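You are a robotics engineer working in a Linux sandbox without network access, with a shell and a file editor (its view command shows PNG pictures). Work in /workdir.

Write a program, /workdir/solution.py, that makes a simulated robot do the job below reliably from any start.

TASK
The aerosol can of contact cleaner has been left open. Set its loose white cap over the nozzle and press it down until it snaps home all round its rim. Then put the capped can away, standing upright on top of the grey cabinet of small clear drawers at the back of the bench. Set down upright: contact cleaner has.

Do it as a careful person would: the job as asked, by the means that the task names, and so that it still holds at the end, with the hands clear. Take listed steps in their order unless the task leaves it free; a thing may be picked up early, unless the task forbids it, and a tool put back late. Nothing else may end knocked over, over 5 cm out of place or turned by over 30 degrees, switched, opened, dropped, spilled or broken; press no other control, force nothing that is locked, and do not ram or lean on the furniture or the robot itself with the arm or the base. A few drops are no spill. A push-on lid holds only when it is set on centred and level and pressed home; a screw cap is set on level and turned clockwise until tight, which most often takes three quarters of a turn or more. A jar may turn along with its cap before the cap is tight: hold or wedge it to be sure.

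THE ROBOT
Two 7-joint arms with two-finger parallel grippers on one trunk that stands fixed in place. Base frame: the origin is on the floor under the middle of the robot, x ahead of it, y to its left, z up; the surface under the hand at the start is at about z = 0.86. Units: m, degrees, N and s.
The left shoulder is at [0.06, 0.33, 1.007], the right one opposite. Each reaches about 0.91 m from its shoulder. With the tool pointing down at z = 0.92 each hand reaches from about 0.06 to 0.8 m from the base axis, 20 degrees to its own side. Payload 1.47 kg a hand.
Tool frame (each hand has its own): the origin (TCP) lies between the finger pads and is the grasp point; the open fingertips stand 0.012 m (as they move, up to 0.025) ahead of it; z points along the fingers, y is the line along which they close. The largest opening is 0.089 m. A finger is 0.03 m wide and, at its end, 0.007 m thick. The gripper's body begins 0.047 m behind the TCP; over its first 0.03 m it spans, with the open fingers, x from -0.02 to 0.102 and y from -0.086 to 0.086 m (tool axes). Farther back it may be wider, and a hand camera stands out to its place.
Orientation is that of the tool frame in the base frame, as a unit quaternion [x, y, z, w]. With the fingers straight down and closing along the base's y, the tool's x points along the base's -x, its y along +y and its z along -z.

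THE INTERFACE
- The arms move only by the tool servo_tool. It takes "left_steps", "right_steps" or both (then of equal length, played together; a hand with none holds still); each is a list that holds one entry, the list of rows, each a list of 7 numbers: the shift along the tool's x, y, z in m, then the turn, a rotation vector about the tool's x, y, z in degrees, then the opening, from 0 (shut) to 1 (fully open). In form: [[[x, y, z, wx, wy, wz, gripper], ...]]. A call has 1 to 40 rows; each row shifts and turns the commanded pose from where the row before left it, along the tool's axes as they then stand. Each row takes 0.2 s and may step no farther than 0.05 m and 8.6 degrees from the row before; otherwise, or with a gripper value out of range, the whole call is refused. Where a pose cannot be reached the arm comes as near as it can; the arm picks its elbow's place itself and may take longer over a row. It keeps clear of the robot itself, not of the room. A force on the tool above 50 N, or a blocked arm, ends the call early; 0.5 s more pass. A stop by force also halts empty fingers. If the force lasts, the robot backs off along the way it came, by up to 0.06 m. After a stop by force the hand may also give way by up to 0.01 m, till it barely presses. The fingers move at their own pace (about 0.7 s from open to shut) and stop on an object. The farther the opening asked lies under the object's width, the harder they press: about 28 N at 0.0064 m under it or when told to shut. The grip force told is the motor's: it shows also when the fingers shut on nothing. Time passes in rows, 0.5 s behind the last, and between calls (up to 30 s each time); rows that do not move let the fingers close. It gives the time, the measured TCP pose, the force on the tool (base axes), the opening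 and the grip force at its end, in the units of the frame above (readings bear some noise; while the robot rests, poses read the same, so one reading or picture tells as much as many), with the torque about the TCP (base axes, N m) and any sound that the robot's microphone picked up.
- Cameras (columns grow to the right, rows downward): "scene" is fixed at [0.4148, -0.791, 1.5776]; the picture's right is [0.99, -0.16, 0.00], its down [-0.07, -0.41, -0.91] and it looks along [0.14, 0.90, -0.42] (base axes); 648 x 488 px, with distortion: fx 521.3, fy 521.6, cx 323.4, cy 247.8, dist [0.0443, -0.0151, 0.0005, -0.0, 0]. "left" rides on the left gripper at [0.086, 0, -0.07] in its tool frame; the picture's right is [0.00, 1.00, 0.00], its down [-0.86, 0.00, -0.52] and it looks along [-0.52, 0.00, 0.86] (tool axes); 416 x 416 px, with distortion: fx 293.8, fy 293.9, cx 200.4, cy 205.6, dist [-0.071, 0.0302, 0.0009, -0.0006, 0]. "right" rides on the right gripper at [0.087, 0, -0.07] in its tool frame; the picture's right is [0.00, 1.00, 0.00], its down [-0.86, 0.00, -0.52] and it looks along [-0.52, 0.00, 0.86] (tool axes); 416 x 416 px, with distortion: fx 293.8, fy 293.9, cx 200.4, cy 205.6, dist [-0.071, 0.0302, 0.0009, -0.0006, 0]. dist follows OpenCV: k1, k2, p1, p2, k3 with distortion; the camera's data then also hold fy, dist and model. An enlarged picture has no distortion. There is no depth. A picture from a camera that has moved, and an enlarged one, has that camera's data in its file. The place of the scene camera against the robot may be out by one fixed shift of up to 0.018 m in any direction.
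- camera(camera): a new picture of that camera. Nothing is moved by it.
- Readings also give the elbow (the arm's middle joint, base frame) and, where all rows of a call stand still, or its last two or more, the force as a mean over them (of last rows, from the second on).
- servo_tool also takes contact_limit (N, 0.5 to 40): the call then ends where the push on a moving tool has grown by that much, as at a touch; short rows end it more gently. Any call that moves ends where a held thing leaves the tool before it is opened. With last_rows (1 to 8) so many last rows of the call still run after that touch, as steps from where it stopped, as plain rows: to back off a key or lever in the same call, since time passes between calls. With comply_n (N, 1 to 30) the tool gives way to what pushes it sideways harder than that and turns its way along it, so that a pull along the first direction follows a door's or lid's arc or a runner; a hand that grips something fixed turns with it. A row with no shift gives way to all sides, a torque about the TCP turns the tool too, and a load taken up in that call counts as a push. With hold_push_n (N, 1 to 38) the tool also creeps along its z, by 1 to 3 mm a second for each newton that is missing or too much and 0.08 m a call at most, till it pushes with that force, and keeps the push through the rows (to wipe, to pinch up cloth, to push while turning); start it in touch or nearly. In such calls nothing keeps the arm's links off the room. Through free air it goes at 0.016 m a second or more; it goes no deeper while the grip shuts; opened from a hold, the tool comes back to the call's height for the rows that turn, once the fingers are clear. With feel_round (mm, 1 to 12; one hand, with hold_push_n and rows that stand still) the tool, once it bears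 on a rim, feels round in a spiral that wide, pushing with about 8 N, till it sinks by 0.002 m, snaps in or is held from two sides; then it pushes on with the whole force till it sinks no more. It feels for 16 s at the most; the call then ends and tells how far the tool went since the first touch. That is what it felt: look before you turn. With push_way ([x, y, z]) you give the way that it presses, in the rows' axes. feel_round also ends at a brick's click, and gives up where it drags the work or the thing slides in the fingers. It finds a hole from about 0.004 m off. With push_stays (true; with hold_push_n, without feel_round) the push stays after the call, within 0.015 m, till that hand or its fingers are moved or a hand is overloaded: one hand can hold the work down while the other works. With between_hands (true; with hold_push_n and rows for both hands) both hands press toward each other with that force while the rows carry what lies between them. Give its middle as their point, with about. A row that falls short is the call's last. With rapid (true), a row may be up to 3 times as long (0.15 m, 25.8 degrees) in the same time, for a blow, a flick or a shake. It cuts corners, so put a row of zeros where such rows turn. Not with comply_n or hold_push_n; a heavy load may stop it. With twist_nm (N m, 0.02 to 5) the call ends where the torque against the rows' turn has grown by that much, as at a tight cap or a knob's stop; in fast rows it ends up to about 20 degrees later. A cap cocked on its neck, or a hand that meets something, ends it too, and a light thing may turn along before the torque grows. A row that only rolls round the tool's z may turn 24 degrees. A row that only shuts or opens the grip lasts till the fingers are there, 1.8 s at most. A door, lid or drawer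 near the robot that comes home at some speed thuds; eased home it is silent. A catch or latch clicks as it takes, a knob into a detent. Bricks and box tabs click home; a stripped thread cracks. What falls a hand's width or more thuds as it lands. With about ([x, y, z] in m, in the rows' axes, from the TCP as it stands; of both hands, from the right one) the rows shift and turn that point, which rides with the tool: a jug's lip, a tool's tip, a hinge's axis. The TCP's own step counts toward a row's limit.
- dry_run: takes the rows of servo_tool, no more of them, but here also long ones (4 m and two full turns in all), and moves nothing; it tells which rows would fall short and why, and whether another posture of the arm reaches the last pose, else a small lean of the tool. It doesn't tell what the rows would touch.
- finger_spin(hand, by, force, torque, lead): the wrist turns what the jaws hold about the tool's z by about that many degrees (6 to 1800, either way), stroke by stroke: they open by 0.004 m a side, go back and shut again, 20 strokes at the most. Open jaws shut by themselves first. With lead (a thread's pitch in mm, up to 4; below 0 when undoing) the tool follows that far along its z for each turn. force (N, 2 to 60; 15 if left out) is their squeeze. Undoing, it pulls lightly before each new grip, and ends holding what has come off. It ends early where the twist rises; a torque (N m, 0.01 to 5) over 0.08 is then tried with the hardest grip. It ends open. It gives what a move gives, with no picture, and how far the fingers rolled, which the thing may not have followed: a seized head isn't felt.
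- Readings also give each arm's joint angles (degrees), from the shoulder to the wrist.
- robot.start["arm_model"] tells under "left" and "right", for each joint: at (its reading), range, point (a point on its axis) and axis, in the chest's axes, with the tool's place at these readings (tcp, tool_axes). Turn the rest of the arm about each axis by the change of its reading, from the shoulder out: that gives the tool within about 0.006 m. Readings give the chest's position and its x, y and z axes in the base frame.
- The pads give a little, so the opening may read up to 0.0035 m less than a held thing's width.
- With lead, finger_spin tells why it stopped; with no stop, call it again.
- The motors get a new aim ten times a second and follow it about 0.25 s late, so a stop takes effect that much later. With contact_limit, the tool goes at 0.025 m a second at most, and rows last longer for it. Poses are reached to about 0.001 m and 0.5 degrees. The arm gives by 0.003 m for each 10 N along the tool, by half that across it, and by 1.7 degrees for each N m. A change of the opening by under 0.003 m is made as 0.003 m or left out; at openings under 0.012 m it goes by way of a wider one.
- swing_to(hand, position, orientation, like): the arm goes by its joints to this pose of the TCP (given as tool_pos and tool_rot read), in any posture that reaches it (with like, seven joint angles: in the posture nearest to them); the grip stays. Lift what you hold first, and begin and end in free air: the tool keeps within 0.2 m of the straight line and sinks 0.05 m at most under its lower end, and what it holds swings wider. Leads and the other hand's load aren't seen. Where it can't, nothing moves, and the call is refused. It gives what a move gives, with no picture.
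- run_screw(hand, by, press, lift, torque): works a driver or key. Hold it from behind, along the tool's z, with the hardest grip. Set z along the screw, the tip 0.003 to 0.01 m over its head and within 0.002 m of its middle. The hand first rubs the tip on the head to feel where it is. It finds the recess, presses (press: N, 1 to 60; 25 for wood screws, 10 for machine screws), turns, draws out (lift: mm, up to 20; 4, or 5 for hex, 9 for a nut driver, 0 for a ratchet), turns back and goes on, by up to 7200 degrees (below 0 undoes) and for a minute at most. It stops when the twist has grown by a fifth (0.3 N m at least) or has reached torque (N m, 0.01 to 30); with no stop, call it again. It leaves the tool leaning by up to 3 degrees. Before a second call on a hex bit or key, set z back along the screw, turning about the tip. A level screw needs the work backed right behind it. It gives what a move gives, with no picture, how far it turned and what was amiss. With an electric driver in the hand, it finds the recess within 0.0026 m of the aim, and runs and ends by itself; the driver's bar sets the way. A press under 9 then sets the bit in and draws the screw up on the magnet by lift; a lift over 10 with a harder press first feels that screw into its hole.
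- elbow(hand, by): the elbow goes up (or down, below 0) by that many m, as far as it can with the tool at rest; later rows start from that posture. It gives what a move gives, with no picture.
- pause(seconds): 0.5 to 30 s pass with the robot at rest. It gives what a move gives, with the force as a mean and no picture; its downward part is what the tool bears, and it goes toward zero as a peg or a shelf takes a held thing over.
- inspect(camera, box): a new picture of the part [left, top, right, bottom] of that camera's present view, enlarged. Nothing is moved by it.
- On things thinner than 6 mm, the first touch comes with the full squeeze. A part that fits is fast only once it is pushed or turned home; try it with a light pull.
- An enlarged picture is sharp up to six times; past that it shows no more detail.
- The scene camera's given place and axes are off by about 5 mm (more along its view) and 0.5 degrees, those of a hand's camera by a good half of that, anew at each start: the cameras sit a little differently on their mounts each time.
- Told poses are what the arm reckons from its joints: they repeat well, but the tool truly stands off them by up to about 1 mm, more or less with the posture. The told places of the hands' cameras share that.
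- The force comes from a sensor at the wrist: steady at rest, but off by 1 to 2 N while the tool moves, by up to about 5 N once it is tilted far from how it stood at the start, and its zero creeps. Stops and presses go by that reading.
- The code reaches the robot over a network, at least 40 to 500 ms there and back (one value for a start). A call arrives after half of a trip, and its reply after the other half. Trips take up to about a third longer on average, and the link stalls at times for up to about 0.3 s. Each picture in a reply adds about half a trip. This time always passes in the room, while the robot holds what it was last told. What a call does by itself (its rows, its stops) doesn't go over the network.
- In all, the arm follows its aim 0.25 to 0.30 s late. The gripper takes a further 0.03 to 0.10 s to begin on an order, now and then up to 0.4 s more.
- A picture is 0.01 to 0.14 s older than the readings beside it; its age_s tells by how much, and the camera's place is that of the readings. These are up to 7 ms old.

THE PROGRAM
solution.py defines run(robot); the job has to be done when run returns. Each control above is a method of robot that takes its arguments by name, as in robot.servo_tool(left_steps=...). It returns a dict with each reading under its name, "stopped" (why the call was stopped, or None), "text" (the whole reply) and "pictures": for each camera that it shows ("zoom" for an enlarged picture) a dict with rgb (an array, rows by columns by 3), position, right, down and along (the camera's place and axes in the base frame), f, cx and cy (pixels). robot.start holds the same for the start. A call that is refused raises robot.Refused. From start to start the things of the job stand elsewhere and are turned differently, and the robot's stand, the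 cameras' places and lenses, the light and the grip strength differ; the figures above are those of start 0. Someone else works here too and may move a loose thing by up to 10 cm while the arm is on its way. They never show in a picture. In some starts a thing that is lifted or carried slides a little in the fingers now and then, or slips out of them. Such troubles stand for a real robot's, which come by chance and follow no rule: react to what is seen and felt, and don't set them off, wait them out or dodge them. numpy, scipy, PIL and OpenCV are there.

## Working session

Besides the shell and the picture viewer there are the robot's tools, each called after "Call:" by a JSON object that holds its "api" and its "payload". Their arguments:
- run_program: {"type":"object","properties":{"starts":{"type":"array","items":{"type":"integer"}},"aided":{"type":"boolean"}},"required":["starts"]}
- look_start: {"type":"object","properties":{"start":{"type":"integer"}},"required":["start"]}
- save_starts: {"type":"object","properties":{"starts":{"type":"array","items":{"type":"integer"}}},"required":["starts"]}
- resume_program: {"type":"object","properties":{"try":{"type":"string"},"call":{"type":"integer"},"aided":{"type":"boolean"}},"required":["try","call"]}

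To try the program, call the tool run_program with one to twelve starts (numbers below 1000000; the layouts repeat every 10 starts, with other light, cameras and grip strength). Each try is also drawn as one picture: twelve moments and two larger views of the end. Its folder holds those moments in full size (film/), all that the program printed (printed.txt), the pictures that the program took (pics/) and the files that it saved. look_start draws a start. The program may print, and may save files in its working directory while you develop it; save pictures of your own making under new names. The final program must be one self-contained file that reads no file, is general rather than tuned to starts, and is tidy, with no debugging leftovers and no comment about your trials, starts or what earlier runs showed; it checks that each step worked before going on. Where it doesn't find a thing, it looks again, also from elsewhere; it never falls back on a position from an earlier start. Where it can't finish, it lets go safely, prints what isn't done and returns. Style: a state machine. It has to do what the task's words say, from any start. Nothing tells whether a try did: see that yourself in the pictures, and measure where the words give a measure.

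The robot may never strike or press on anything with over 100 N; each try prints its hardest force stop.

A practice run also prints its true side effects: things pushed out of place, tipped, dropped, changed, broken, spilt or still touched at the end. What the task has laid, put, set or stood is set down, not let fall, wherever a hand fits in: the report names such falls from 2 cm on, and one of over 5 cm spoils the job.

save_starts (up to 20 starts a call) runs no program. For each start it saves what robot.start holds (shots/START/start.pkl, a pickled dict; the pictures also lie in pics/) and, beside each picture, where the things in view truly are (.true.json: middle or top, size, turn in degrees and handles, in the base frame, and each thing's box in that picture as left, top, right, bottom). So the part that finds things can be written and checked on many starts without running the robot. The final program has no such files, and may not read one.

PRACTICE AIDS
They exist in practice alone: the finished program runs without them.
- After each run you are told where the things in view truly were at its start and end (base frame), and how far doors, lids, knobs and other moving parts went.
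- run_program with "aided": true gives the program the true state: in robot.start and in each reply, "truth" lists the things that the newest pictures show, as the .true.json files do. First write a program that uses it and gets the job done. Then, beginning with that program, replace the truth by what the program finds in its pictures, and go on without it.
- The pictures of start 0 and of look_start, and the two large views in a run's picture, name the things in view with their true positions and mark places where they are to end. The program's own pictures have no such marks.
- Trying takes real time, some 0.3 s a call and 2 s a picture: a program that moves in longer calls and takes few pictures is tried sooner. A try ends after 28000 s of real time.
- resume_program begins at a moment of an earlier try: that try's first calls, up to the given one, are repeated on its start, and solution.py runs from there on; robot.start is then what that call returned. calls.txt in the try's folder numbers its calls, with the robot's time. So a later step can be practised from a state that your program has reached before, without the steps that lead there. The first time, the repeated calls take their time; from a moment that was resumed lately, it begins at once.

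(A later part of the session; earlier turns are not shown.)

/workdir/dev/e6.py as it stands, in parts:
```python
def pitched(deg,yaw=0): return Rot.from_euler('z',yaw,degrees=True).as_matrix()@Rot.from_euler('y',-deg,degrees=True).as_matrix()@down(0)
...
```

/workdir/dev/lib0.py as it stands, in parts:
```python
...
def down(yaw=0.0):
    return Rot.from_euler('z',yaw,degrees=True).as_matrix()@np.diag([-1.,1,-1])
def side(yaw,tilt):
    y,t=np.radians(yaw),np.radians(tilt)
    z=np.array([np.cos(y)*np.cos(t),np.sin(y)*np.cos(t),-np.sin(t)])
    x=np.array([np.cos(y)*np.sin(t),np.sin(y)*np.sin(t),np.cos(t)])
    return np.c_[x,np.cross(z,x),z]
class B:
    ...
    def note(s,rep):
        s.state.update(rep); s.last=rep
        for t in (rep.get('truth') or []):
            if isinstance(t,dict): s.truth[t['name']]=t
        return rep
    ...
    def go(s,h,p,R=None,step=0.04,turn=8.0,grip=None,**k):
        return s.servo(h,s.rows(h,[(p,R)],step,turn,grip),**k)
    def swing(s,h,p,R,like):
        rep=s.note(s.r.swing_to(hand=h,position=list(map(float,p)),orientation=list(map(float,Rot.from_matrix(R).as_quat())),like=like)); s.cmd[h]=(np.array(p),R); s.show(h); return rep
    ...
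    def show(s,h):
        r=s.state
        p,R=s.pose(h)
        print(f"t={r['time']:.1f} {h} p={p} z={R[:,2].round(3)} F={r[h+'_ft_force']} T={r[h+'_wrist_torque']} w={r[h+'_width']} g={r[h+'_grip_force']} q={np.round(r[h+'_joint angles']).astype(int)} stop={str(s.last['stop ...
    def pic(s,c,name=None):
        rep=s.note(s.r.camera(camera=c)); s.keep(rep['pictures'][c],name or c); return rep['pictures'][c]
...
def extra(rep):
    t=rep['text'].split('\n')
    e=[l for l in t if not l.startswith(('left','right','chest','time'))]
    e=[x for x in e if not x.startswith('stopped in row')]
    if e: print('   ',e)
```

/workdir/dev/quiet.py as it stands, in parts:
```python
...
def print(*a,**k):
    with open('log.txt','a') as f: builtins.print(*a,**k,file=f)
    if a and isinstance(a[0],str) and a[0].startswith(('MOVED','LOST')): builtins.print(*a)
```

```bash
cd /workdir; ls; ls dev runs; cat dev/quiet.py dev/lib0.py dev/e6.py
```

```text
dev
pics
runs
shots
solution.py
start0
view
dev:
e1.py
e2.py
e3.py
e4.py
e5.py
e6.py
grid.py
k1.py
k2.py
k3.py
k4.py
kin.py
lib0.py
mont.py
prof.py
quiet.py
slide.py
sum.sh
tri.py

runs:
002_start0
003_start0
004_start0
005_start10
006_start20
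007_start21
007_start22
007_start23
007_start24
007_start25
007_start26
007_start27
007_start28
007_start29
008_start27
008_start30
008_start31
008_start32
008_start33
008_start34
008_start35
008_start36
009_start27
import builtins
def print(*a,**k):
    with open('log.txt','a') as f: builtins.print(*a,**k,file=f)
    if a and isinstance(a[0],str) and a[0].startswith(('MOVED','LOST')): builtins.print(*a)
import numpy as np, pickle, cv2
from scipy.spatial.transform import Rotation as Rot
np.set_printoptions(precision=4,suppress=True,linewidth=160)
def down(yaw=0.0):
    return Rot.from_euler('z',yaw,degrees=True).as_matrix()@np.diag([-1.,1,-1])
def side(yaw,tilt):
    y,t=np.radians(yaw),np.radians(tilt)
    z=np.array([np.cos(y)*np.cos(t),np.sin(y)*np.cos(t),-np.sin(t)])
    x=np.array([np.cos(y)*np.sin(t),np.sin(y)*np.sin(t),np.cos(t)])
    return np.c_[x,np.cross(z,x),z]
class B:
    def __init__(s,robot):
        s.r=robot; s.last=robot.start; s.state=dict(robot.start); s.grip={'left':1.0,'right':1.0}; s.n=0; s.truth={}; s.note(robot.start); s.cmd={h:s.pose(h) for h in('left','right')}
    def note(s,rep):
        s.state.update(rep); s.last=rep
        for t in (rep.get('truth') or []):
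            if isinstance(t,dict): s.truth[t['name']]=t
        return rep
    def pose(s,h):
        return np.array(s.state[h+'_tool_pos']),Rot.from_quat(s.state[h+'_tool_rot']).as_matrix()
    def rows(s,h,way,step=0.04,turn=8.0,grip=None):
        p,R=s.cmd[h]; out=[]; g=s.grip[h] if grip is None else grip
        for p1,R1 in way:
            p1=np.array(p1,float); R1=R if R1 is None else R1
            w=Rot.from_matrix(R.T@R1).as_rotvec()
            n=int(max(1,np.ceil(np.linalg.norm(p1-p)/step),np.ceil(np.degrees(np.linalg.norm(w))/turn)))
            d=(p1-p)/n; dR=Rot.from_rotvec(w/n).as_matrix()
            for i in range(n):
                out.append([*map(float,R.T@d),*map(float,np.degrees(w/n)),float(g)]); R=R@dR
            p=p1
        return out
    def servo(s,h,rows,**k):
        for i in range(0,len(rows),40):
            rep=s.note(s.r.servo_tool(**{h+'_steps':[rows[i:i+40]]},**k))
            if rep['stopped']: break
        s.grip[h]=rows[-1][6]
        p,R=s.cmd[h]
        for r in rows:
            p=p+R@r[:3]; R=R@Rot.from_rotvec(r[3:6],degrees=True).as_matrix()
        s.cmd[h]=(s.pose(h)[0],R) if rep['stopped'] else (p,R)
        if np.linalg.norm(s.cmd[h][0]-s.pose(h)[0])>0.004 and np.linalg.norm(s.state[h+'_ft_force'])<6:
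            print('MOVED short',s.cmd[h][0],s.pose(h)[0]); extra(rep); s.cmd[h]=s.pose(h)
        s.show(h); return rep
    def go(s,h,p,R=None,step=0.04,turn=8.0,grip=None,**k):
        return s.servo(h,s.rows(h,[(p,R)],step,turn,grip),**k)
    def swing(s,h,p,R,like):
        rep=s.note(s.r.swing_to(hand=h,position=list(map(float,p)),orientation=list(map(float,Rot.from_matrix(R).as_quat())),like=like)); s.cmd[h]=(np.array(p),R); s.show(h); return rep
    def tr(s,*names):
        for n in names:
            t=s.truth.get({'cap':'lid','can':'contact cleaner can'}[n],{}); print('   ',n,t.get('centre'),t.get('tilt'),t.get('foot_top_z'),end='')
        print()
    def setgrip(s,h,g,n=1):
        return s.servo(h,[[0,0,0,0,0,0,g]]*n)
    def show(s,h):
        r=s.state
        p,R=s.pose(h)
        print(f"t={r['time']:.1f} {h} p={p} z={R[:,2].round(3)} F={r[h+'_ft_force']} T={r[h+'_wrist_torque']} w={r[h+'_width']} g={r[h+'_grip_force']} q={np.round(r[h+'_joint angles']).astype(int)} stop={str(s.last['stopped'])[:70]}")
    def pic(s,c,name=None):
        rep=s.note(s.r.camera(camera=c)); s.keep(rep['pictures'][c],name or c); return rep['pictures'][c]
    def keep(s,p,name):
        s.n+=1
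        pickle.dump({'pic':p,'state':{k:v for k,v in s.state.items() if k not in('pictures','arm_model')}},open(f'p{s.n:02d}_{name}.pkl','wb'))
def extra(rep):
    t=rep['text'].split('\n')
    e=[l for l in t if not l.startswith(('left','right','chest','time'))]
    e=[x for x in e if not x.startswith('stopped in row')]
    if e: print('   ',e)
def pitched(deg,yaw=0): return Rot.from_euler('z',yaw,degrees=True).as_matrix()@Rot.from_euler('y',-deg,degrees=True).as_matrix()@down(0)
def run(robot):
    b=B(robot); H='right'
    CAN='contact cleaner can'
    cab=np.array(b.truth['small parts cabinet top']['top'])
    pos=lambda n:np.array(b.truth[n]['centre'])
    def pic(name,c=H):
        b.pic(c,name); b.tr('cap','can')
        d=pickle.load(open(f'p{b.n:02d}_{name}.pkl','rb')); d['truth']=dict(b.truth); pickle.dump(d,open(f'p{b.n:02d}_{name}.pkl','wb'))
    def lost(what):
        print('LOST',what); pic('lost','scene'); p=b.pose(H)[0]; b.swing(H,[0.28,-0.16,1.32],pitched(-10),[38,0,0,60,0,120,-142]); pic('lost'); pic('lost','left')
    b.swing('left',[0.28,0.16,1.32],pitched(-10),[38,0,0,60,0,120,-142]); pic('surveyL','left')
    b.swing(H,[0.28,-0.16,1.32],pitched(-10),[38,0,0,60,0,120,-142]); pic('surveyA')
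    b.swing('left',[0.26,0.38,1.26],down(40),[-14,-30,0,90,0,120,-154])
    cap=np.array([0.29,cab[1]-0.175,0.883])
    b.go(H,[cap[0],cap[1],1.10],down(-110)); pic('capA'); cap=pos('lid')
    b.go(H,[cap[0],cap[1],1.10],down(0)); extra(b.note(robot.elbow(hand=H,by=0.1))); b.show(H); pic('capB'); cap=pos('lid')
    for i in range(3):
        b.go(H,[cap[0],cap[1],1.08],down(0))
        b.go(H,[cap[0],cap[1],0.97],down(0)); pic('capC')
        if np.linalg.norm(pos('lid')-cap)<0.003: break
        print('MOVED cap',cap,pos('lid')); b.go(H,[cap[0],cap[1],1.08]); cap=pos('lid')
    b.go(H,[cap[0],cap[1],0.888],step=0.005,contact_limit=5); pic('capD')
    if np.linalg.norm(pos('lid')-cap)>0.003: print('MOVED cap late',cap,pos('lid')); return
    extra(b.setgrip(H,0.66)); pic('capheld')
    extra(b.go(H,[cap[0],cap[1],1.13])); pic('caplift')
    can=pos(CAN)
    extra(b.go(H,[can[0],can[1],1.14],down(-90))); pic('canA')
    if b.state[H+'_grip_force']<3: return lost('cap')
    for i in range(3):
        can=pos(CAN)
        extra(b.go(H,[can[0],can[1],1.14],down(0))); pic('canB')
        extra(b.go(H,[can[0],can[1],1.075],down(0))); pic('canC')
        if np.linalg.norm(pos(CAN)-can)<0.003: break
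        print('MOVED can',can,pos(CAN))
    if b.state[H+'_grip_force']<3: return lost('cap')
    extra(b.go(H,[can[0],can[1],0.99],step=0.004,contact_limit=4))
    extra(b.setgrip(H,1.0))
    b.go(H,[can[0],can[1],1.14]); pic('seated')
    if np.linalg.norm(pos(CAN)-can)>0.003: print('MOVED can before press'); return
    b.go(H,[can[0],can[1],1.075],grip=0.0); b.setgrip(H,0.0)
    extra(b.go(H,[can[0],can[1],1.04],step=0.004,contact_limit=4))
    extra(b.go(H,b.cmd[H][0]-[0,0,0.015],step=0.0015))
    b.go(H,[can[0],can[1],1.14]); b.setgrip(H,1.0); pic('pressed')
    b.go(H,[can[0],can[1],1.22])
    b.swing(H,[0.45,-0.10,1.36],side(75,5),[10,-20,0,110,90,60,-90])
    b.go(H,[0.56,-0.02,1.36],side(30,5)); pic('cabA')
    b.go(H,[0.58,-0.18,1.36],side(35,5)); pic('cabB')
    for i in range(3):
        can=pos(CAN)
        d=can[:2]-[0.06,-0.33]; yaw=np.degrees(np.arctan2(d[1],d[0]))+np.interp(np.linalg.norm(d),[0.3,0.5],[65,50]); R=side(yaw,5)
        u=np.array([np.cos(np.radians(yaw)),np.sin(np.radians(yaw)),0]); g=np.array([can[0],can[1],0.945])
        w=d-0.33*u[:2]
        b.swing(H,g-0.12*u+[0,0,0.24],R,[float(np.degrees(np.arctan2(w[1],w[0]))),0,0,140,80,85,-135]); pic('sideA')
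        b.go(H,g-0.12*u,R); pic('sideB')
        if np.linalg.norm(pos(CAN)-can)<0.003: break
        print('MOVED can late',can,pos(CAN)); b.go(H,g-0.12*u+[0,0,0.24],R)
    b.go(H,g,step=0.005,contact_limit=4); pic('sideC'); extra(b.setgrip(H,0.0,3)); pic('canheld')
    extra(b.go(H,g+[0,0,0.34],step=0.03)); pic('canlift')
    tgt=np.array([0.842,min(cab[1]-0.07,0.0),1.245]); R=side(35,5); u=np.array([np.cos(np.radians(35)),np.sin(np.radians(35)),0])
    if b.state[H+'_width']>0.05: extra(b.go(H,tgt-0.16*u+[0,0,0.04],side(42,5),step=0.03,turn=5)); pic('canfront')
    if b.state[H+'_width']<0.05: return lost('can')
    extra(b.go(H,tgt+[0,0,0.035],R,step=0.02)); pic('canover')
    extra(b.go(H,tgt-[0,0,0.02],R,step=0.003,contact_limit=3)); pic('candown')
    extra(b.setgrip(H,1.0,3))
    b.go(H,b.cmd[H][0]-0.14*u,R,step=0.02); pic('done')
    b.go(H,[0.45,-0.15,1.36],side(70,-40))
```

```bash
cd /workdir; cat dev/kin.py dev/prof.py dev/grid.py dev/mont.py dev/sum.sh; ls runs/009_start27 runs/009_start27/*/ | head -100; nproc; free -g
```

```text
import numpy as np, pickle
from scipy.spatial.transform import Rotation as Rot
class Arm:
    def __init__(s, start, hand):
        m=start['arm_model'][hand]
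        s.at=np.array(m['at']); s.rng=np.array(m['range']); s.pt=np.array(m['point'])+start['chest position']; s.ax=np.array(m['axis'])
        s.ax/=np.linalg.norm(s.ax,axis=1)[:,None]
        s.tcp=np.array(m['tcp'])+start['chest position']; s.R=Rot.from_matrix(np.array(m['tool_axes']).T).as_matrix()
    def fk(s,q):
        R=np.eye(3); t=np.zeros(3); P=[];A=[]
        Rs=Rot.from_rotvec(s.ax*np.radians(q-s.at)[:,None]).as_matrix()
        for i in range(7):
            P.append(R@s.pt[i]+t); A.append(R@s.ax[i])
            t=t+R@(s.pt[i]-Rs[i]@s.pt[i]); R=R@Rs[i]
        return R@s.tcp+t, R@s.R, np.array(P), np.array(A)
    def ik(s,p,R,q0,it=60):
        q=np.array(q0,float)
        for _ in range(it):
            t,M,P,A=s.fk(q)
            e=np.r_[p-t,0.3*Rot.from_matrix(R@M.T).as_rotvec()]
            if np.linalg.norm(e)<2e-4: return q
            J=np.vstack([np.cross(A,t-P).T,0.3*A.T])
            dq=J.T@np.linalg.solve(J@J.T+1e-4*np.eye(6),e)
            dq*=min(1,0.4/np.abs(dq).max())
            q=np.clip(q+np.degrees(dq),s.rng[:,0]+3,s.rng[:,1]-3)
        return None
def side(yaw,tilt):
    y,t=np.radians(yaw),np.radians(tilt)
    z=np.array([np.cos(y)*np.cos(t),np.sin(y)*np.cos(t),-np.sin(t)])
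    x=np.array([np.cos(y)*np.sin(t),np.sin(y)*np.sin(t),np.cos(t)])
    return np.c_[x,np.cross(z,x),z]
import pickle,numpy as np,cv2,glob
def proj(p,P):
    d=P-p['position']; x=d@p['right']/(d@p['along']); y=d@p['down']/(d@p['along'])
    if 'dist' in p:
        k1,k2,p1,p2,k3=p['dist']; r=x*x+y*y; s=1+k1*r+k2*r*r
        x,y=x*s+2*p1*x*y+p2*(r+2*x*x),y*s+p1*(r+2*y*y)+2*p2*x*y
    return np.stack([p['f']*x+p['cx'],p.get('fy',p['f'])*y+p['cy']],-1)
out=[]
fs=sorted(glob.glob('runs/003_start0/p*zoom.pkl'))+['runs/003_start0/p01_side.pkl']
for f,(z0,z1),c in zip(fs,[(0.112,0.172),(0.12,0.18),(-0.01,0.17)],[(0.374,0.024),(0.375,0.025),(0.374,0.024)]):
    p=pickle.load(open(f,'rb'))['pic']; s=(z1-z0)/600
    xs=np.arange(-0.04,0.04,s); zs=np.arange(z1,z0,-s)[:600]
    X,Z=np.meshgrid(xs,zs); P=np.stack([c[0]-X,np.full_like(X,c[1]),0.86+Z],-1)
    uv=proj(p,P).astype(np.float32); im=cv2.remap(p['rgb'][:,:,::-1],uv[...,0],uv[...,1],cv2.INTER_CUBIC)
    st=5 if z1-z0<0.1 else 10
    for z in range(int(z0*1000)//st*st,int(z1*1000),st):
        v=int((z1-z/1000)/s); cv2.line(im,(0,v),(40,v),(0,255,0),1); cv2.putText(im,str(z),(0,v-2),0,0.4,(0,255,0),1)
        for x in range(-35,36,st): cv2.circle(im,(int((x/1000+0.04)/s),v),1,(0,255,0),-1)
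    out.append(im)
cv2.imwrite('view/a.png',np.hstack(out))
import sys,pickle,glob,numpy as np,cv2
S=int(sys.argv[1]); names=sys.argv[2].split(','); rows=[]
for d in sys.argv[3:]:
    r=[]
    for n in names:
        fs=sorted(glob.glob(f'{d}/p*_{n}.pkl'))
        im=pickle.load(open(fs[0],'rb'))['pic']['rgb'][:,:,::-1] if fs else np.zeros((S,S,3),np.uint8)
        im=cv2.resize(np.ascontiguousarray(im),(S,S),interpolation=cv2.INTER_AREA); cv2.putText(im,d.split('start')[-1]+n,(3,14),0,0.45,(0,255,255),1); r.append(im)
    rows.append(np.hstack(r))
cv2.imwrite('view/a.png',np.vstack(rows))
import sys,cv2,numpy as np,os
out=sys.argv[1]; cols=int(sys.argv[2]); H=int(sys.argv[3]); ims=[]
for f in sys.argv[4:]:
    im=cv2.imread(f); im=cv2.resize(im,(int(im.shape[1]*H/im.shape[0]),H),interpolation=cv2.INTER_AREA if im.shape[0]>H else cv2.INTER_CUBIC)
    cv2.putText(im,os.path.basename(f)[:-4],(3,14),0,0.45,(0,255,255),1); ims.append(im)
rows=[np.hstack(ims[i:i+cols]) for i in range(0,len(ims),cols)]
W=max(r.shape[1] for r in rows)
cv2.imwrite(out,np.vstack([np.pad(r,((0,0),(0,W-r.shape[1]),(0,0))) for r in rows]))
#!/bin/bash
cut -c1-330 $1/log.txt | sed "s/: the force on.*//; s/T=[^]]*] //; s/stop=None//; s/ right / /; s/  */ /g"
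runs/009_start27:
calls.txt
film
film.png
log.txt
p01_surveyL.pkl
p02_surveyA.pkl
p03_capA.pkl
p04_capB.pkl
p05_capC.pkl
p06_capD.pkl
p07_capheld.pkl
p08_caplift.pkl
p09_canA.pkl
p10_canB.pkl
p11_canC.pkl
p12_seated.pkl
p13_pressed.pkl
p14_cabA.pkl
p15_cabB.pkl
p16_sideA.pkl
p17_sideB.pkl
p18_sideC.pkl
p19_canheld.pkl
p20_canlift.pkl
p21_lost.pkl
p22_lost.pkl
p23_lost.pkl
pics
printed.txt
solution.py

runs/009_start27/film/:
00_0s.png
01_8s.png
02_19s.png
03_24s.png
04_31s.png
05_46s.png
06_51s.png
07_64s.png
08_70s.png
09_78s.png
10_83s.png
11_86s.png

runs/009_start27/pics/:
000_left.json
000_left.png
000_right.json
000_right.png
000_scene.json
000_scene.png
002_left.json
002_left.png
005_right.json
005_right.png
009_right.json
009_right.png
012_right.json
012_right.png
016_right.json
016_right.png
019_right.json
019_right.png
021_right.json
021_right.png
023_right.json
023_right.png
026_right.json
026_right.png
028_right.json
028_right.png
030_right.json
030_right.png
035_right.json
035_right.png
044_right.json
044_right.png
049_right.json
049_right.png
052_right.json
052_right.png
055_right.json
055_right.png
057_right.json
057_right.png
060_right.json
060_right.png
062_right.json
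062_right.png
065_right.json
065_right.png
066_scene.json
066_scene.png
068_right.json
068_right.png
069_left.json
069_left.png
2
               total        used        free      shared  buff/cache   available
Mem:               3           0           3           0           0           3
Swap:              0           0           0
```

```bash
cd /workdir; dev/sum.sh runs/009_start27 | tail -32; python dev/mont.py view/a.png 3 416 runs/009_start27/pics/0{57,60,62,65}_right.png runs/009_start27/pics/066_scene.png runs/009_start27/pics/068_right.png
```

```text
t=42.1 p=[0.2563 0.1325 1.1395] z=[ 0.002 0. -1. ] F=[0.0, 0.2, -0.2] w=0.0887 g=0.1 q=[ 45 8 25 80 -3 93 -111] 
 cap [0.257, 0.133, 1.014] 0 [0.991, 1.037] can [0.257, 0.133, 0.941] 0 [0.86, 1.021]
t=43.3 p=[0.2562 0.1329 1.0749] z=[ 0. -0.004 -1. ] F=[-0.2, 0.0, 0.3] w=0.0 g=16.3 q=[ 44 6 25 93 -2 82 -111] 
t=44.1 p=[0.2565 0.1328 1.0746] z=[ 0. -0.004 -1. ] F=[0.1, 0.0, -0.1] w=0.0 g=16.4 q=[ 44 5 25 93 -2 82 -111] 
t=45.9 p=[0.2566 0.1334 1.0603] z=[ 0. -0.004 -1. ] F=[0.0, 0.2, 0.7] w=0.0 g=17.5 q=[ 44 5 25 96 -2 80 -111] stop=stopped in row 6 (right hand)
t=48.5 p=[0.2566 0.1342 1.0586] z=[ 0.008 0.012 -1. ] F=[-1.1, -3.8, 20.4] w=0.0 g=17.7 q=[ 43 5 25 97 -2 78 -111] 
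 ['heard: snap']
t=49.8 p=[0.2572 0.1324 1.139 ] z=[ 0.002 0. -1. ] F=[0.2, 0.0, -0.3] w=0.0 g=16.4 q=[ 44 8 26 80 -4 93 -111] 
t=51.2 p=[0.2567 0.1327 1.14 ] z=[ 0.002 0. -1. ] F=[0.0, 0.0, -0.1] w=0.0887 g=0.1 q=[ 44 8 26 80 -4 93 -111] 
 cap [0.257, 0.133, 1.013] 0 [0.99, 1.036] can [0.257, 0.133, 0.941] 0 [0.86, 1.021]
t=52.6 p=[0.2569 0.1329 1.2195] z=[ 0.002 0.002 -1. ] F=[0.3, 0.3, -0.1] w=0.0887 g=0.1 q=[ 49 18 27 53 -9 111 -108] 
t=58.6 p=[ 0.4506 -0.1002 1.3598] z=[ 0.26 0.962 -0.086] F=[-0.1, -0.1, 0.1] w=0.0887 g=0.2 q=[ 114 -42 -66 80 -164 -48 129] 
t=61.7 p=[ 0.5598 -0.0198 1.3598] z=[ 0.864 0.496 -0.086] F=[0.0, 0.5, -0.1] w=0.0887 g=0.1 q=[ 101 38 -120 91 -79 -49 118] 
 cap [0.257, 0.133, 1.013] 0 [0.99, 1.036] can [0.257, 0.133, 0.941] 0 [0.86, 1.021]
t=64.3 p=[ 0.5807 -0.1793 1.3595] z=[ 0.813 0.575 -0.089] F=[-0.3, 0.1, 0.1] w=0.0887 g=0.1 q=[ 88 18 -113 93 -81 -61 98] 
 cap [0.257, 0.133, 1.013] 0 [0.99, 1.036] can [0.257, 0.133, 0.941] 0 [0.86, 1.021]
t=70.2 p=[0.3114 0.0258 1.1845] z=[-0.449 0.889 -0.087] F=[0.0, 0.3, -0.1] w=0.0887 g=0.1 q=[ 11 -16 8 129 84 97 -114] 
 cap [0.257, 0.133, 1.013] 0 [0.99, 1.036] can [0.257, 0.133, 0.941] 0 [0.86, 1.021]
t=72.4 p=[0.3111 0.0265 0.9445] z=[-0.451 0.888 -0.085] F=[0.2, 0.2, 0.0] w=0.0887 g=0.1 q=[ 12 11 9 138 82 87 -149] 
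 cap [0.257, 0.133, 1.013] 0 [0.99, 1.036] can [0.257, 0.133, 0.941] 0 [0.86, 1.021]
t=78.0 p=[0.2569 0.1336 0.9439] z=[-0.451 0.888 -0.087] F=[-0.1, -0.1, 0.0] w=0.0887 g=0.1 q=[ 22 13 19 137 97 75 -149] 
 cap [0.257, 0.133, 1.013] 0 [0.99, 1.036] can [0.257, 0.133, 0.941] 0 [0.86, 1.021]
t=79.8 p=[0.2566 0.1336 0.9437] z=[-0.45 0.889 -0.088] F=[-0.2, -0.1, 0.1] w=0.0655 g=24.3 q=[ 22 13 19 137 97 75 -149] 
 cap [0.257, 0.134, 1.013] 0 [0.99, 1.036] can [0.257, 0.134, 0.941] 0 [0.86, 1.021]
t=83.2 p=[0.2569 0.1331 1.2843] z=[-0.448 0.889 -0.091] F=[-0.1, 0.4, 0.0] w=0.0041 g=2.9 q=[ 21 -17 16 116 91 80 -99] stop=stopped in row 12 (right hand): the held thing left the tool; the comm
 ['heard: thud, thud']
 cap [0.257, 0.134, 1.013] 0 [0.99, 1.036] can [0.395, 0.035, 0.894] 90 [0.851, 0.936]
LOST can
 cap [0.257, 0.134, 1.013] 0 [0.99, 1.036] can [0.395, 0.036, 0.893] 90 [0.851, 0.935]
t=86.0 p=[ 0.2801 -0.1602 1.3202] z=[-0.175 0.006 -0.984] F=[-0.4, 0.1, 0.0] w=0.0 g=18.0 q=[ 46 -8 -12 60 6 135 -141] 
 cap [0.257, 0.134, 1.013] 0 [0.99, 1.036] can [0.395, 0.036, 0.893] 90 [0.851, 0.935]
 cap [0.257, 0.134, 1.013] 0 [0.99, 1.036] can [0.395, 0.036, 0.893] 90 [0.851, 0.935]
```

View /workdir/view/a.png

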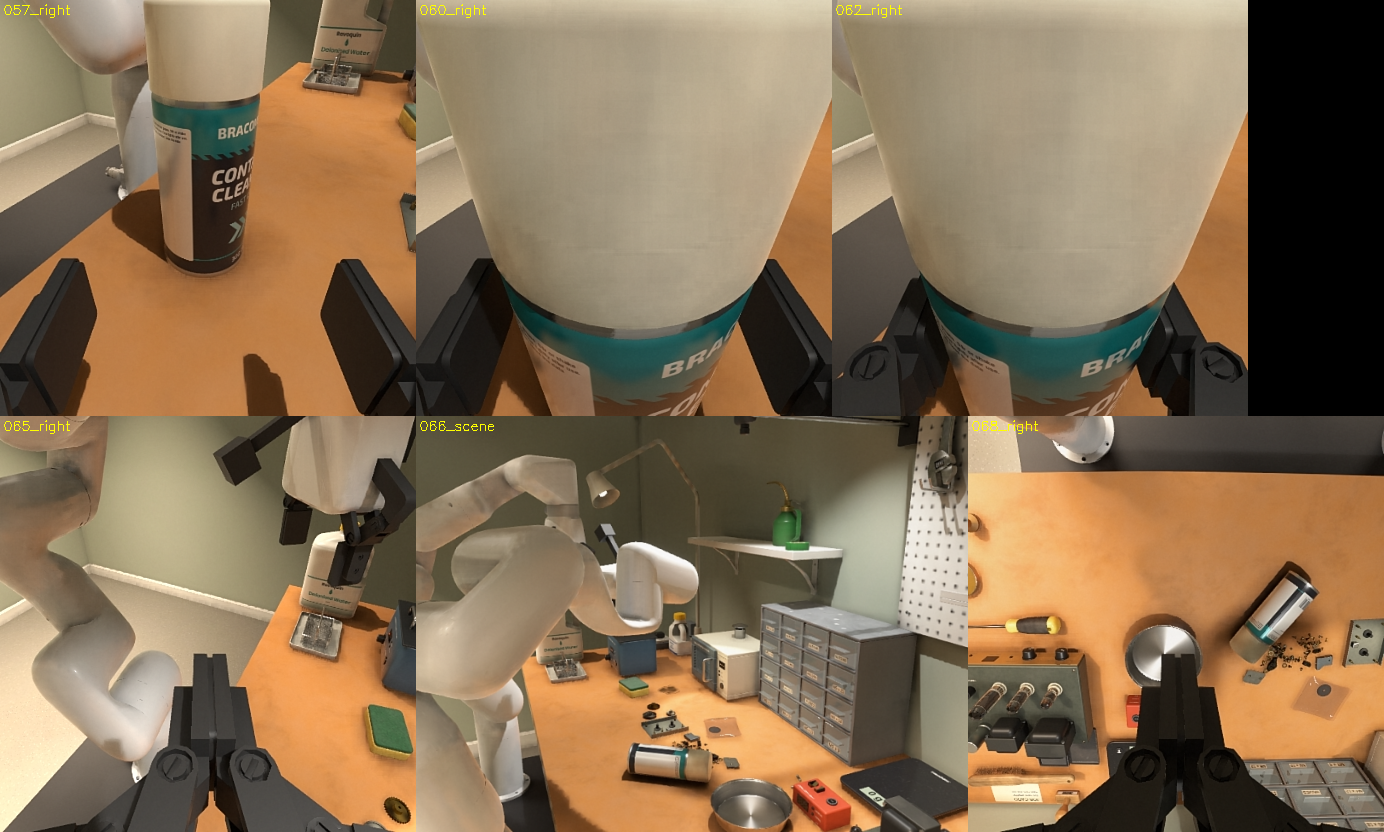

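```bash
cd /workdir; dev/sum.sh runs/007_start27 | tail -22; cat runs/009_start27/printed.txt; cat runs/009_start27/calls.txt | tail -15; for r in runs/008*; do echo $r; cat $r/printed.txt | cut -c1-200 | head -5; done
```

```text
t=1.8 left p=[0.3304 0.3296 1.2492] z=[-0.002 -0.002 -1. ] F=[0.1, -0.3, -0.3] w=0.0887 g=0.0 q=[ 29 -30 -16 94 -8 114 -168] 
t=4.0 p=[ 0.3603 -0.0612 1.2689] z=[ 0.002 -0.006 -1. ] F=[0.1, -0.2, 0.0] w=0.0887 g=0.0 q=[-104 -57 31 57 82 154 175] 
 cap [0.29, -0.07, 0.883] 0 [0.86, 0.905] can [0.257, 0.133, 0.941] 0 [0.86, 1.021]
t=5.8 p=[ 0.3196 -0.0718 1.0995] z=[ 0.002 0.002 -1. ] F=[0.0, 0.1, -0.1] w=0.0887 g=0.2 q=[-93 -95 26 106 70 152 152] 
 cap [0.29, -0.07, 0.883] 0 [0.86, 0.905] can [0.257, 0.133, 0.941] 0 [0.86, 1.021]
t=7.6 p=[ 0.3106 -0.0813 1.0997] z=[-0. -0.002 -1. ] F=[0.1, -0.3, -0.1] w=0.0887 g=0.0 q=[-95 -96 23 107 67 155 175] 
 cap [0.29, -0.07, 0.883] 0 [0.86, 0.905] can [0.257, 0.133, 0.941] 0 [0.86, 1.021]
t=11.4 p=[ 0.2838 -0.0673 1.0791] z=[-0. -0.003 -1. ] F=[0.0, 0.2, 0.1] w=0.0887 g=0.1 q=[-78 -94 32 113 63 144 70] 
t=12.8 p=[ 0.2842 -0.0676 0.9723] z=[-0. -0.003 -1. ] F=[0.3, -0.1, -0.2] w=0.0887 g=0.1 q=[ -78 -116 35 129 76 148 71] 
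 cap [0.29, -0.07, 0.883] 0 [0.86, 0.905] can [0.257, 0.133, 0.941] 0 [0.86, 1.021]
t=13.8 p=[ 0.2843 -0.0675 0.9714] z=[-0. -0.003 -1. ] F=[0.1, 0.0, -0.1] w=0.0887 g=0.1 q=[ -78 -116 35 129 76 148 71] 
t=15.1 p=[ 0.2843 -0.0675 0.9715] z=[-0. -0.003 -1. ] F=[0.1, 0.0, -0.1] w=0.0589 g=0.1 q=[ -78 -116 35 129 76 148 71] 
 cap [0.29, -0.07, 0.883] 0 [0.86, 0.905] can [0.257, 0.133, 0.941] 0 [0.86, 1.021]
t=17.2 p=[ 0.2838 -0.0677 1.1836] z=[ 0.001 -0.004 -1. ] F=[0.0, 0.2, -0.1] w=0.0589 g=0.1 q=[-86 -78 26 92 62 151 71] 
 cap [0.29, -0.07, 0.883] 0 [0.86, 0.905] can [0.257, 0.133, 0.941] 0 [0.86, 1.021]
t=19.9 p=[0.1171 0.0518 1.1828] z=[ 0.003 -0.005 -1. ] F=[0.1, -0.1, -0.1] w=0.0589 g=0.1 q=[-32 -60 46 89 52 127 151] 
 cap [0.29, -0.07, 0.883] 0 [0.86, 0.905] can [0.257, 0.133, 0.941] 0 [0.86, 1.021]
LOST cap
t=21.9 p=[0.2695 0.0102 1.3195] z=[ 0.005 -0.001 -1. ] F=[0.3, -0.1, 0.0] w=0.0589 g=0.1 q=[-91 -29 86 28 51 142 157] 
 cap [0.29, -0.07, 0.883] 0 [0.86, 0.905] can [0.257, 0.133, 0.941] 0 [0.86, 1.021]
LOST can
42 64.4 s camera
43 70.2 s swing_to
44 70.3 s camera
45 72.4 s servo_tool
46 72.5 s camera
47 78.0 s servo_tool
48 78.1 s camera
49 79.8 s servo_tool
50 79.8 s camera
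51 83.2 s servo_tool
52 83.3 s camera
53 83.4 s camera
54 86.0 s swing_to
55 86.1 s camera
56 86.2 s camera
runs/008_start27
LOST cap
runs/008_start30
LOST cap
runs/008_start31
LOST cap
runs/008_start32
LOST cap
runs/008_start33
LOST cap
runs/008_start34
LOST cap
runs/008_start35
LOST cap
runs/008_start36
LOST cap
```

```bash
cd /workdir; python - <<'E'
import json
d=json.load(open('shots/3/pics/000_scene.true.json')) if __import__('os').path.exists('shots/3/pics/000_scene.true.json') else None
import glob
print(glob.glob('shots/3/*'),glob.glob('shots/3/*/*'))
for t in (d if isinstance(d,list) else d.get('things',d)): print(t)
E
```

```text
['shots/3/start.pkl', 'shots/3/pics'] ['shots/3/pics/000_scene.png', 'shots/3/pics/000_left.json', 'shots/3/pics/000_left.png', 'shots/3/pics/000_scene.json', 'shots/3/pics/000_scene.true.json', 'shots/3/pics/000_right.true.json', 'shots/3/pics/000_right.png', 'shots/3/pics/000_left.true.json', 'shots/3/pics/000_right.json']
{'name': 'contact cleaner can', 'centre': [0.394, 0.059, 0.941], 'size': [0.066, 0.066, 0.162], 'yaw': -10.0, 'tilt': 0, 'foot_top_z': [0.86, 1.021], 'box': [284, 317, 314, 394]}
{'name': 'small parts cabinet top', 'top': [0.864, 0.055, 1.16], 'size': [0.388, 0.148], 'yaw': -90.0}
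{'name': 'drive pulley', 'centre': [0.45, 0.285, 0.867], 'size': [0.039, 0.039, 0.014], 'yaw': -90.0, 'tilt': 0, 'foot_top_z': [0.86, 0.874], 'box': [344, 335, 360, 345]}
{'name': 'brass gear', 'centre': [0.48, 0.34, 0.866], 'size': [0.037, 0.037, 0.012], 'yaw': -90.0, 'tilt': 0, 'foot_top_z': [0.86, 0.872], 'box': [362, 327, 377, 336]}
{'name': 'sponge', 'centre': [0.46, 0.48, 0.876], 'corners': [[0.497, 0.441, 0.863], [0.482, 0.529, 0.863], [0.423, 0.519, 0.863], [0.438, 0.431, 0.877]], 'top_z': 0.892, 'box': [362, 290, 388, 316]}
{'name': 'nylon pinion', 'centre': [0.51, 0.275, 0.866], 'size': [0.026, 0.026, 0.013], 'yaw': -90.0, 'tilt': 0, 'foot_top_z': [0.86, 0.873], 'box': [370, 340, 380, 349]}
{'name': 'stripped tape transport', 'centre': [0.465, 0.2, 0.868], 'size': [0.08, 0.104, 0.016], 'yaw': -87.0, 'tilt': 0, 'foot_top_z': [0.86, 0.876], 'box': [323, 344, 374, 371]}
```

```bash
cd /workdir; python dev/grid.py 340 surveyL,surveyA,capA,capB runs/009_start27; cp view/a.png view/r1.png; python dev/grid.py 340 capC,canA,canB,canC runs/009_start27; cp view/a.png view/r2.png;  python dev/grid.py 340 seated,cabA,cabB,sideA runs/009_start27; python - <<'E'
import cv2,numpy as np
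cv2.imwrite('view/a.png',np.vstack([cv2.imread(f'view/{n}.png') for n in('r1','r2','a')]))
E
```

```text
(no output)
```

View /workdir/view/a.png

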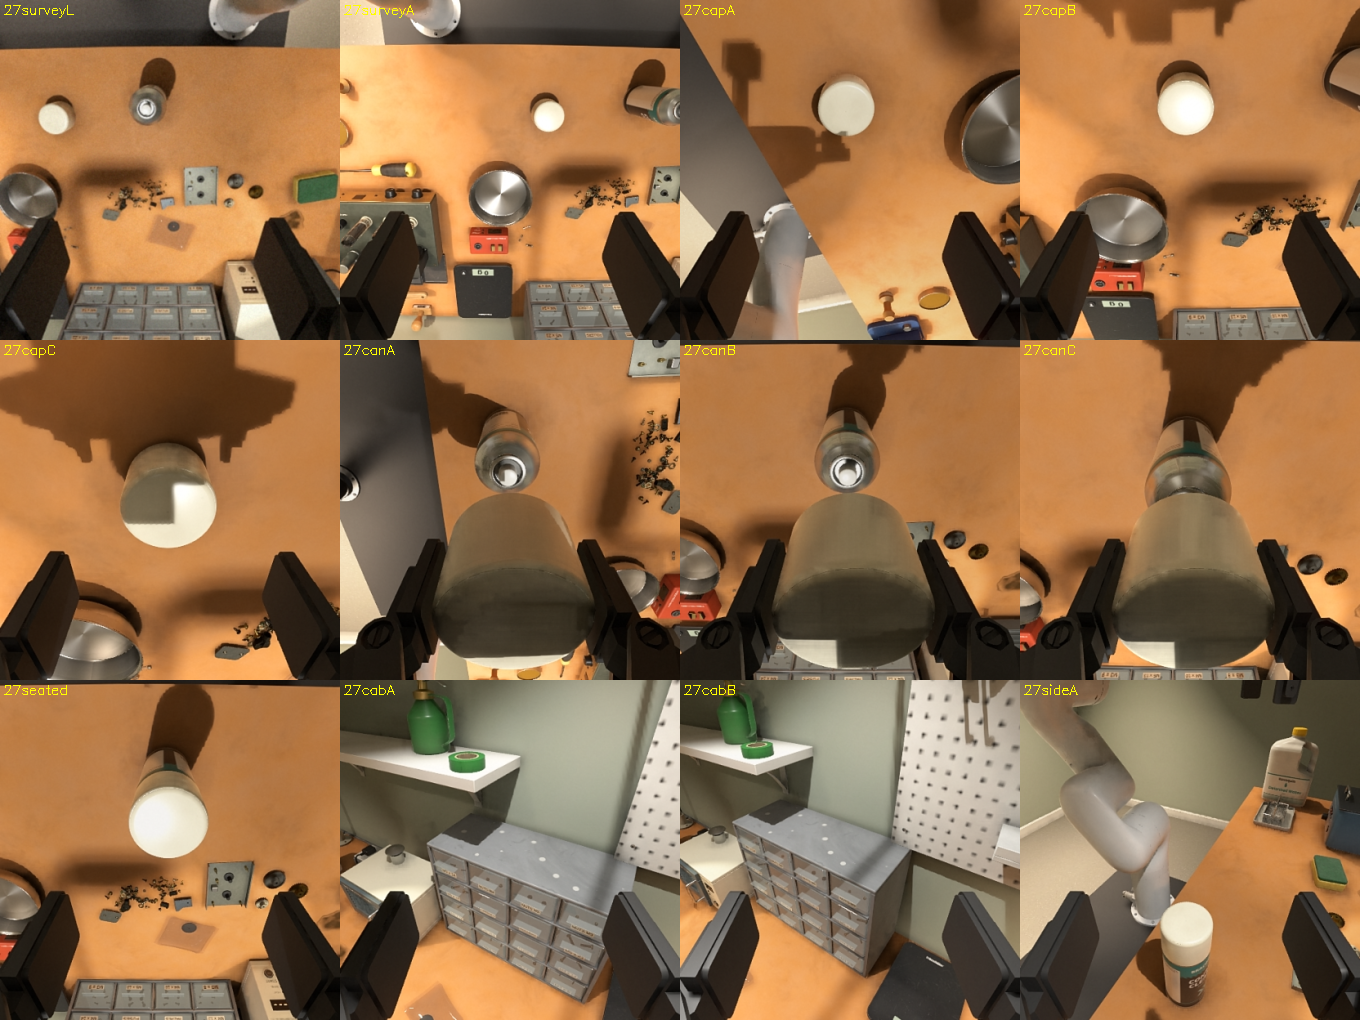

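```bash
cd /workdir; python - <<'E'
s=open('dev/e6.py').read()
s=s.replace("""    b.swing('left',[0.26,0.38,1.26],down(40)""","""    b.go('left',[0.42,0.16,1.34],pitched(40)); pic('cabL','left')
    b.go(H,[0.42,-0.16,1.34],pitched(40,10)); pic('cabR')
    b.swing('left',[0.26,0.38,1.26],down(40)""")
s=s.replace("""    b.swing(H,[0.45,-0.10,1.36],side(75,5),[10,-20,0,110,90,60,-90])
    b.go(H,[0.56,-0.02,1.36],side(30,5)); pic('cabA')
    b.go(H,[0.58,-0.18,1.36],side(35,5)); pic('cabB')
""","")
s=s.replace("b.go(H,[cap[0],cap[1],1.10],down(0)); extra(b.note(robot.elbow(hand=H,by=0.1))); b.show(H); pic('capB')","b.go(H,[cap[0],cap[1],1.10],down(0)); pic('capB')")
s=s.replace("    b.go(H,[0.45,-0.15,1.36],side(70,-40))","    b.go(H,[0.56,-0.15,1.36],side(35,5)); pic('check')")
open('dev/e7.py','w').write(s)
E
cat dev/quiet.py dev/lib0.py dev/e7.py > solution.py
```

```text
(no output)
```

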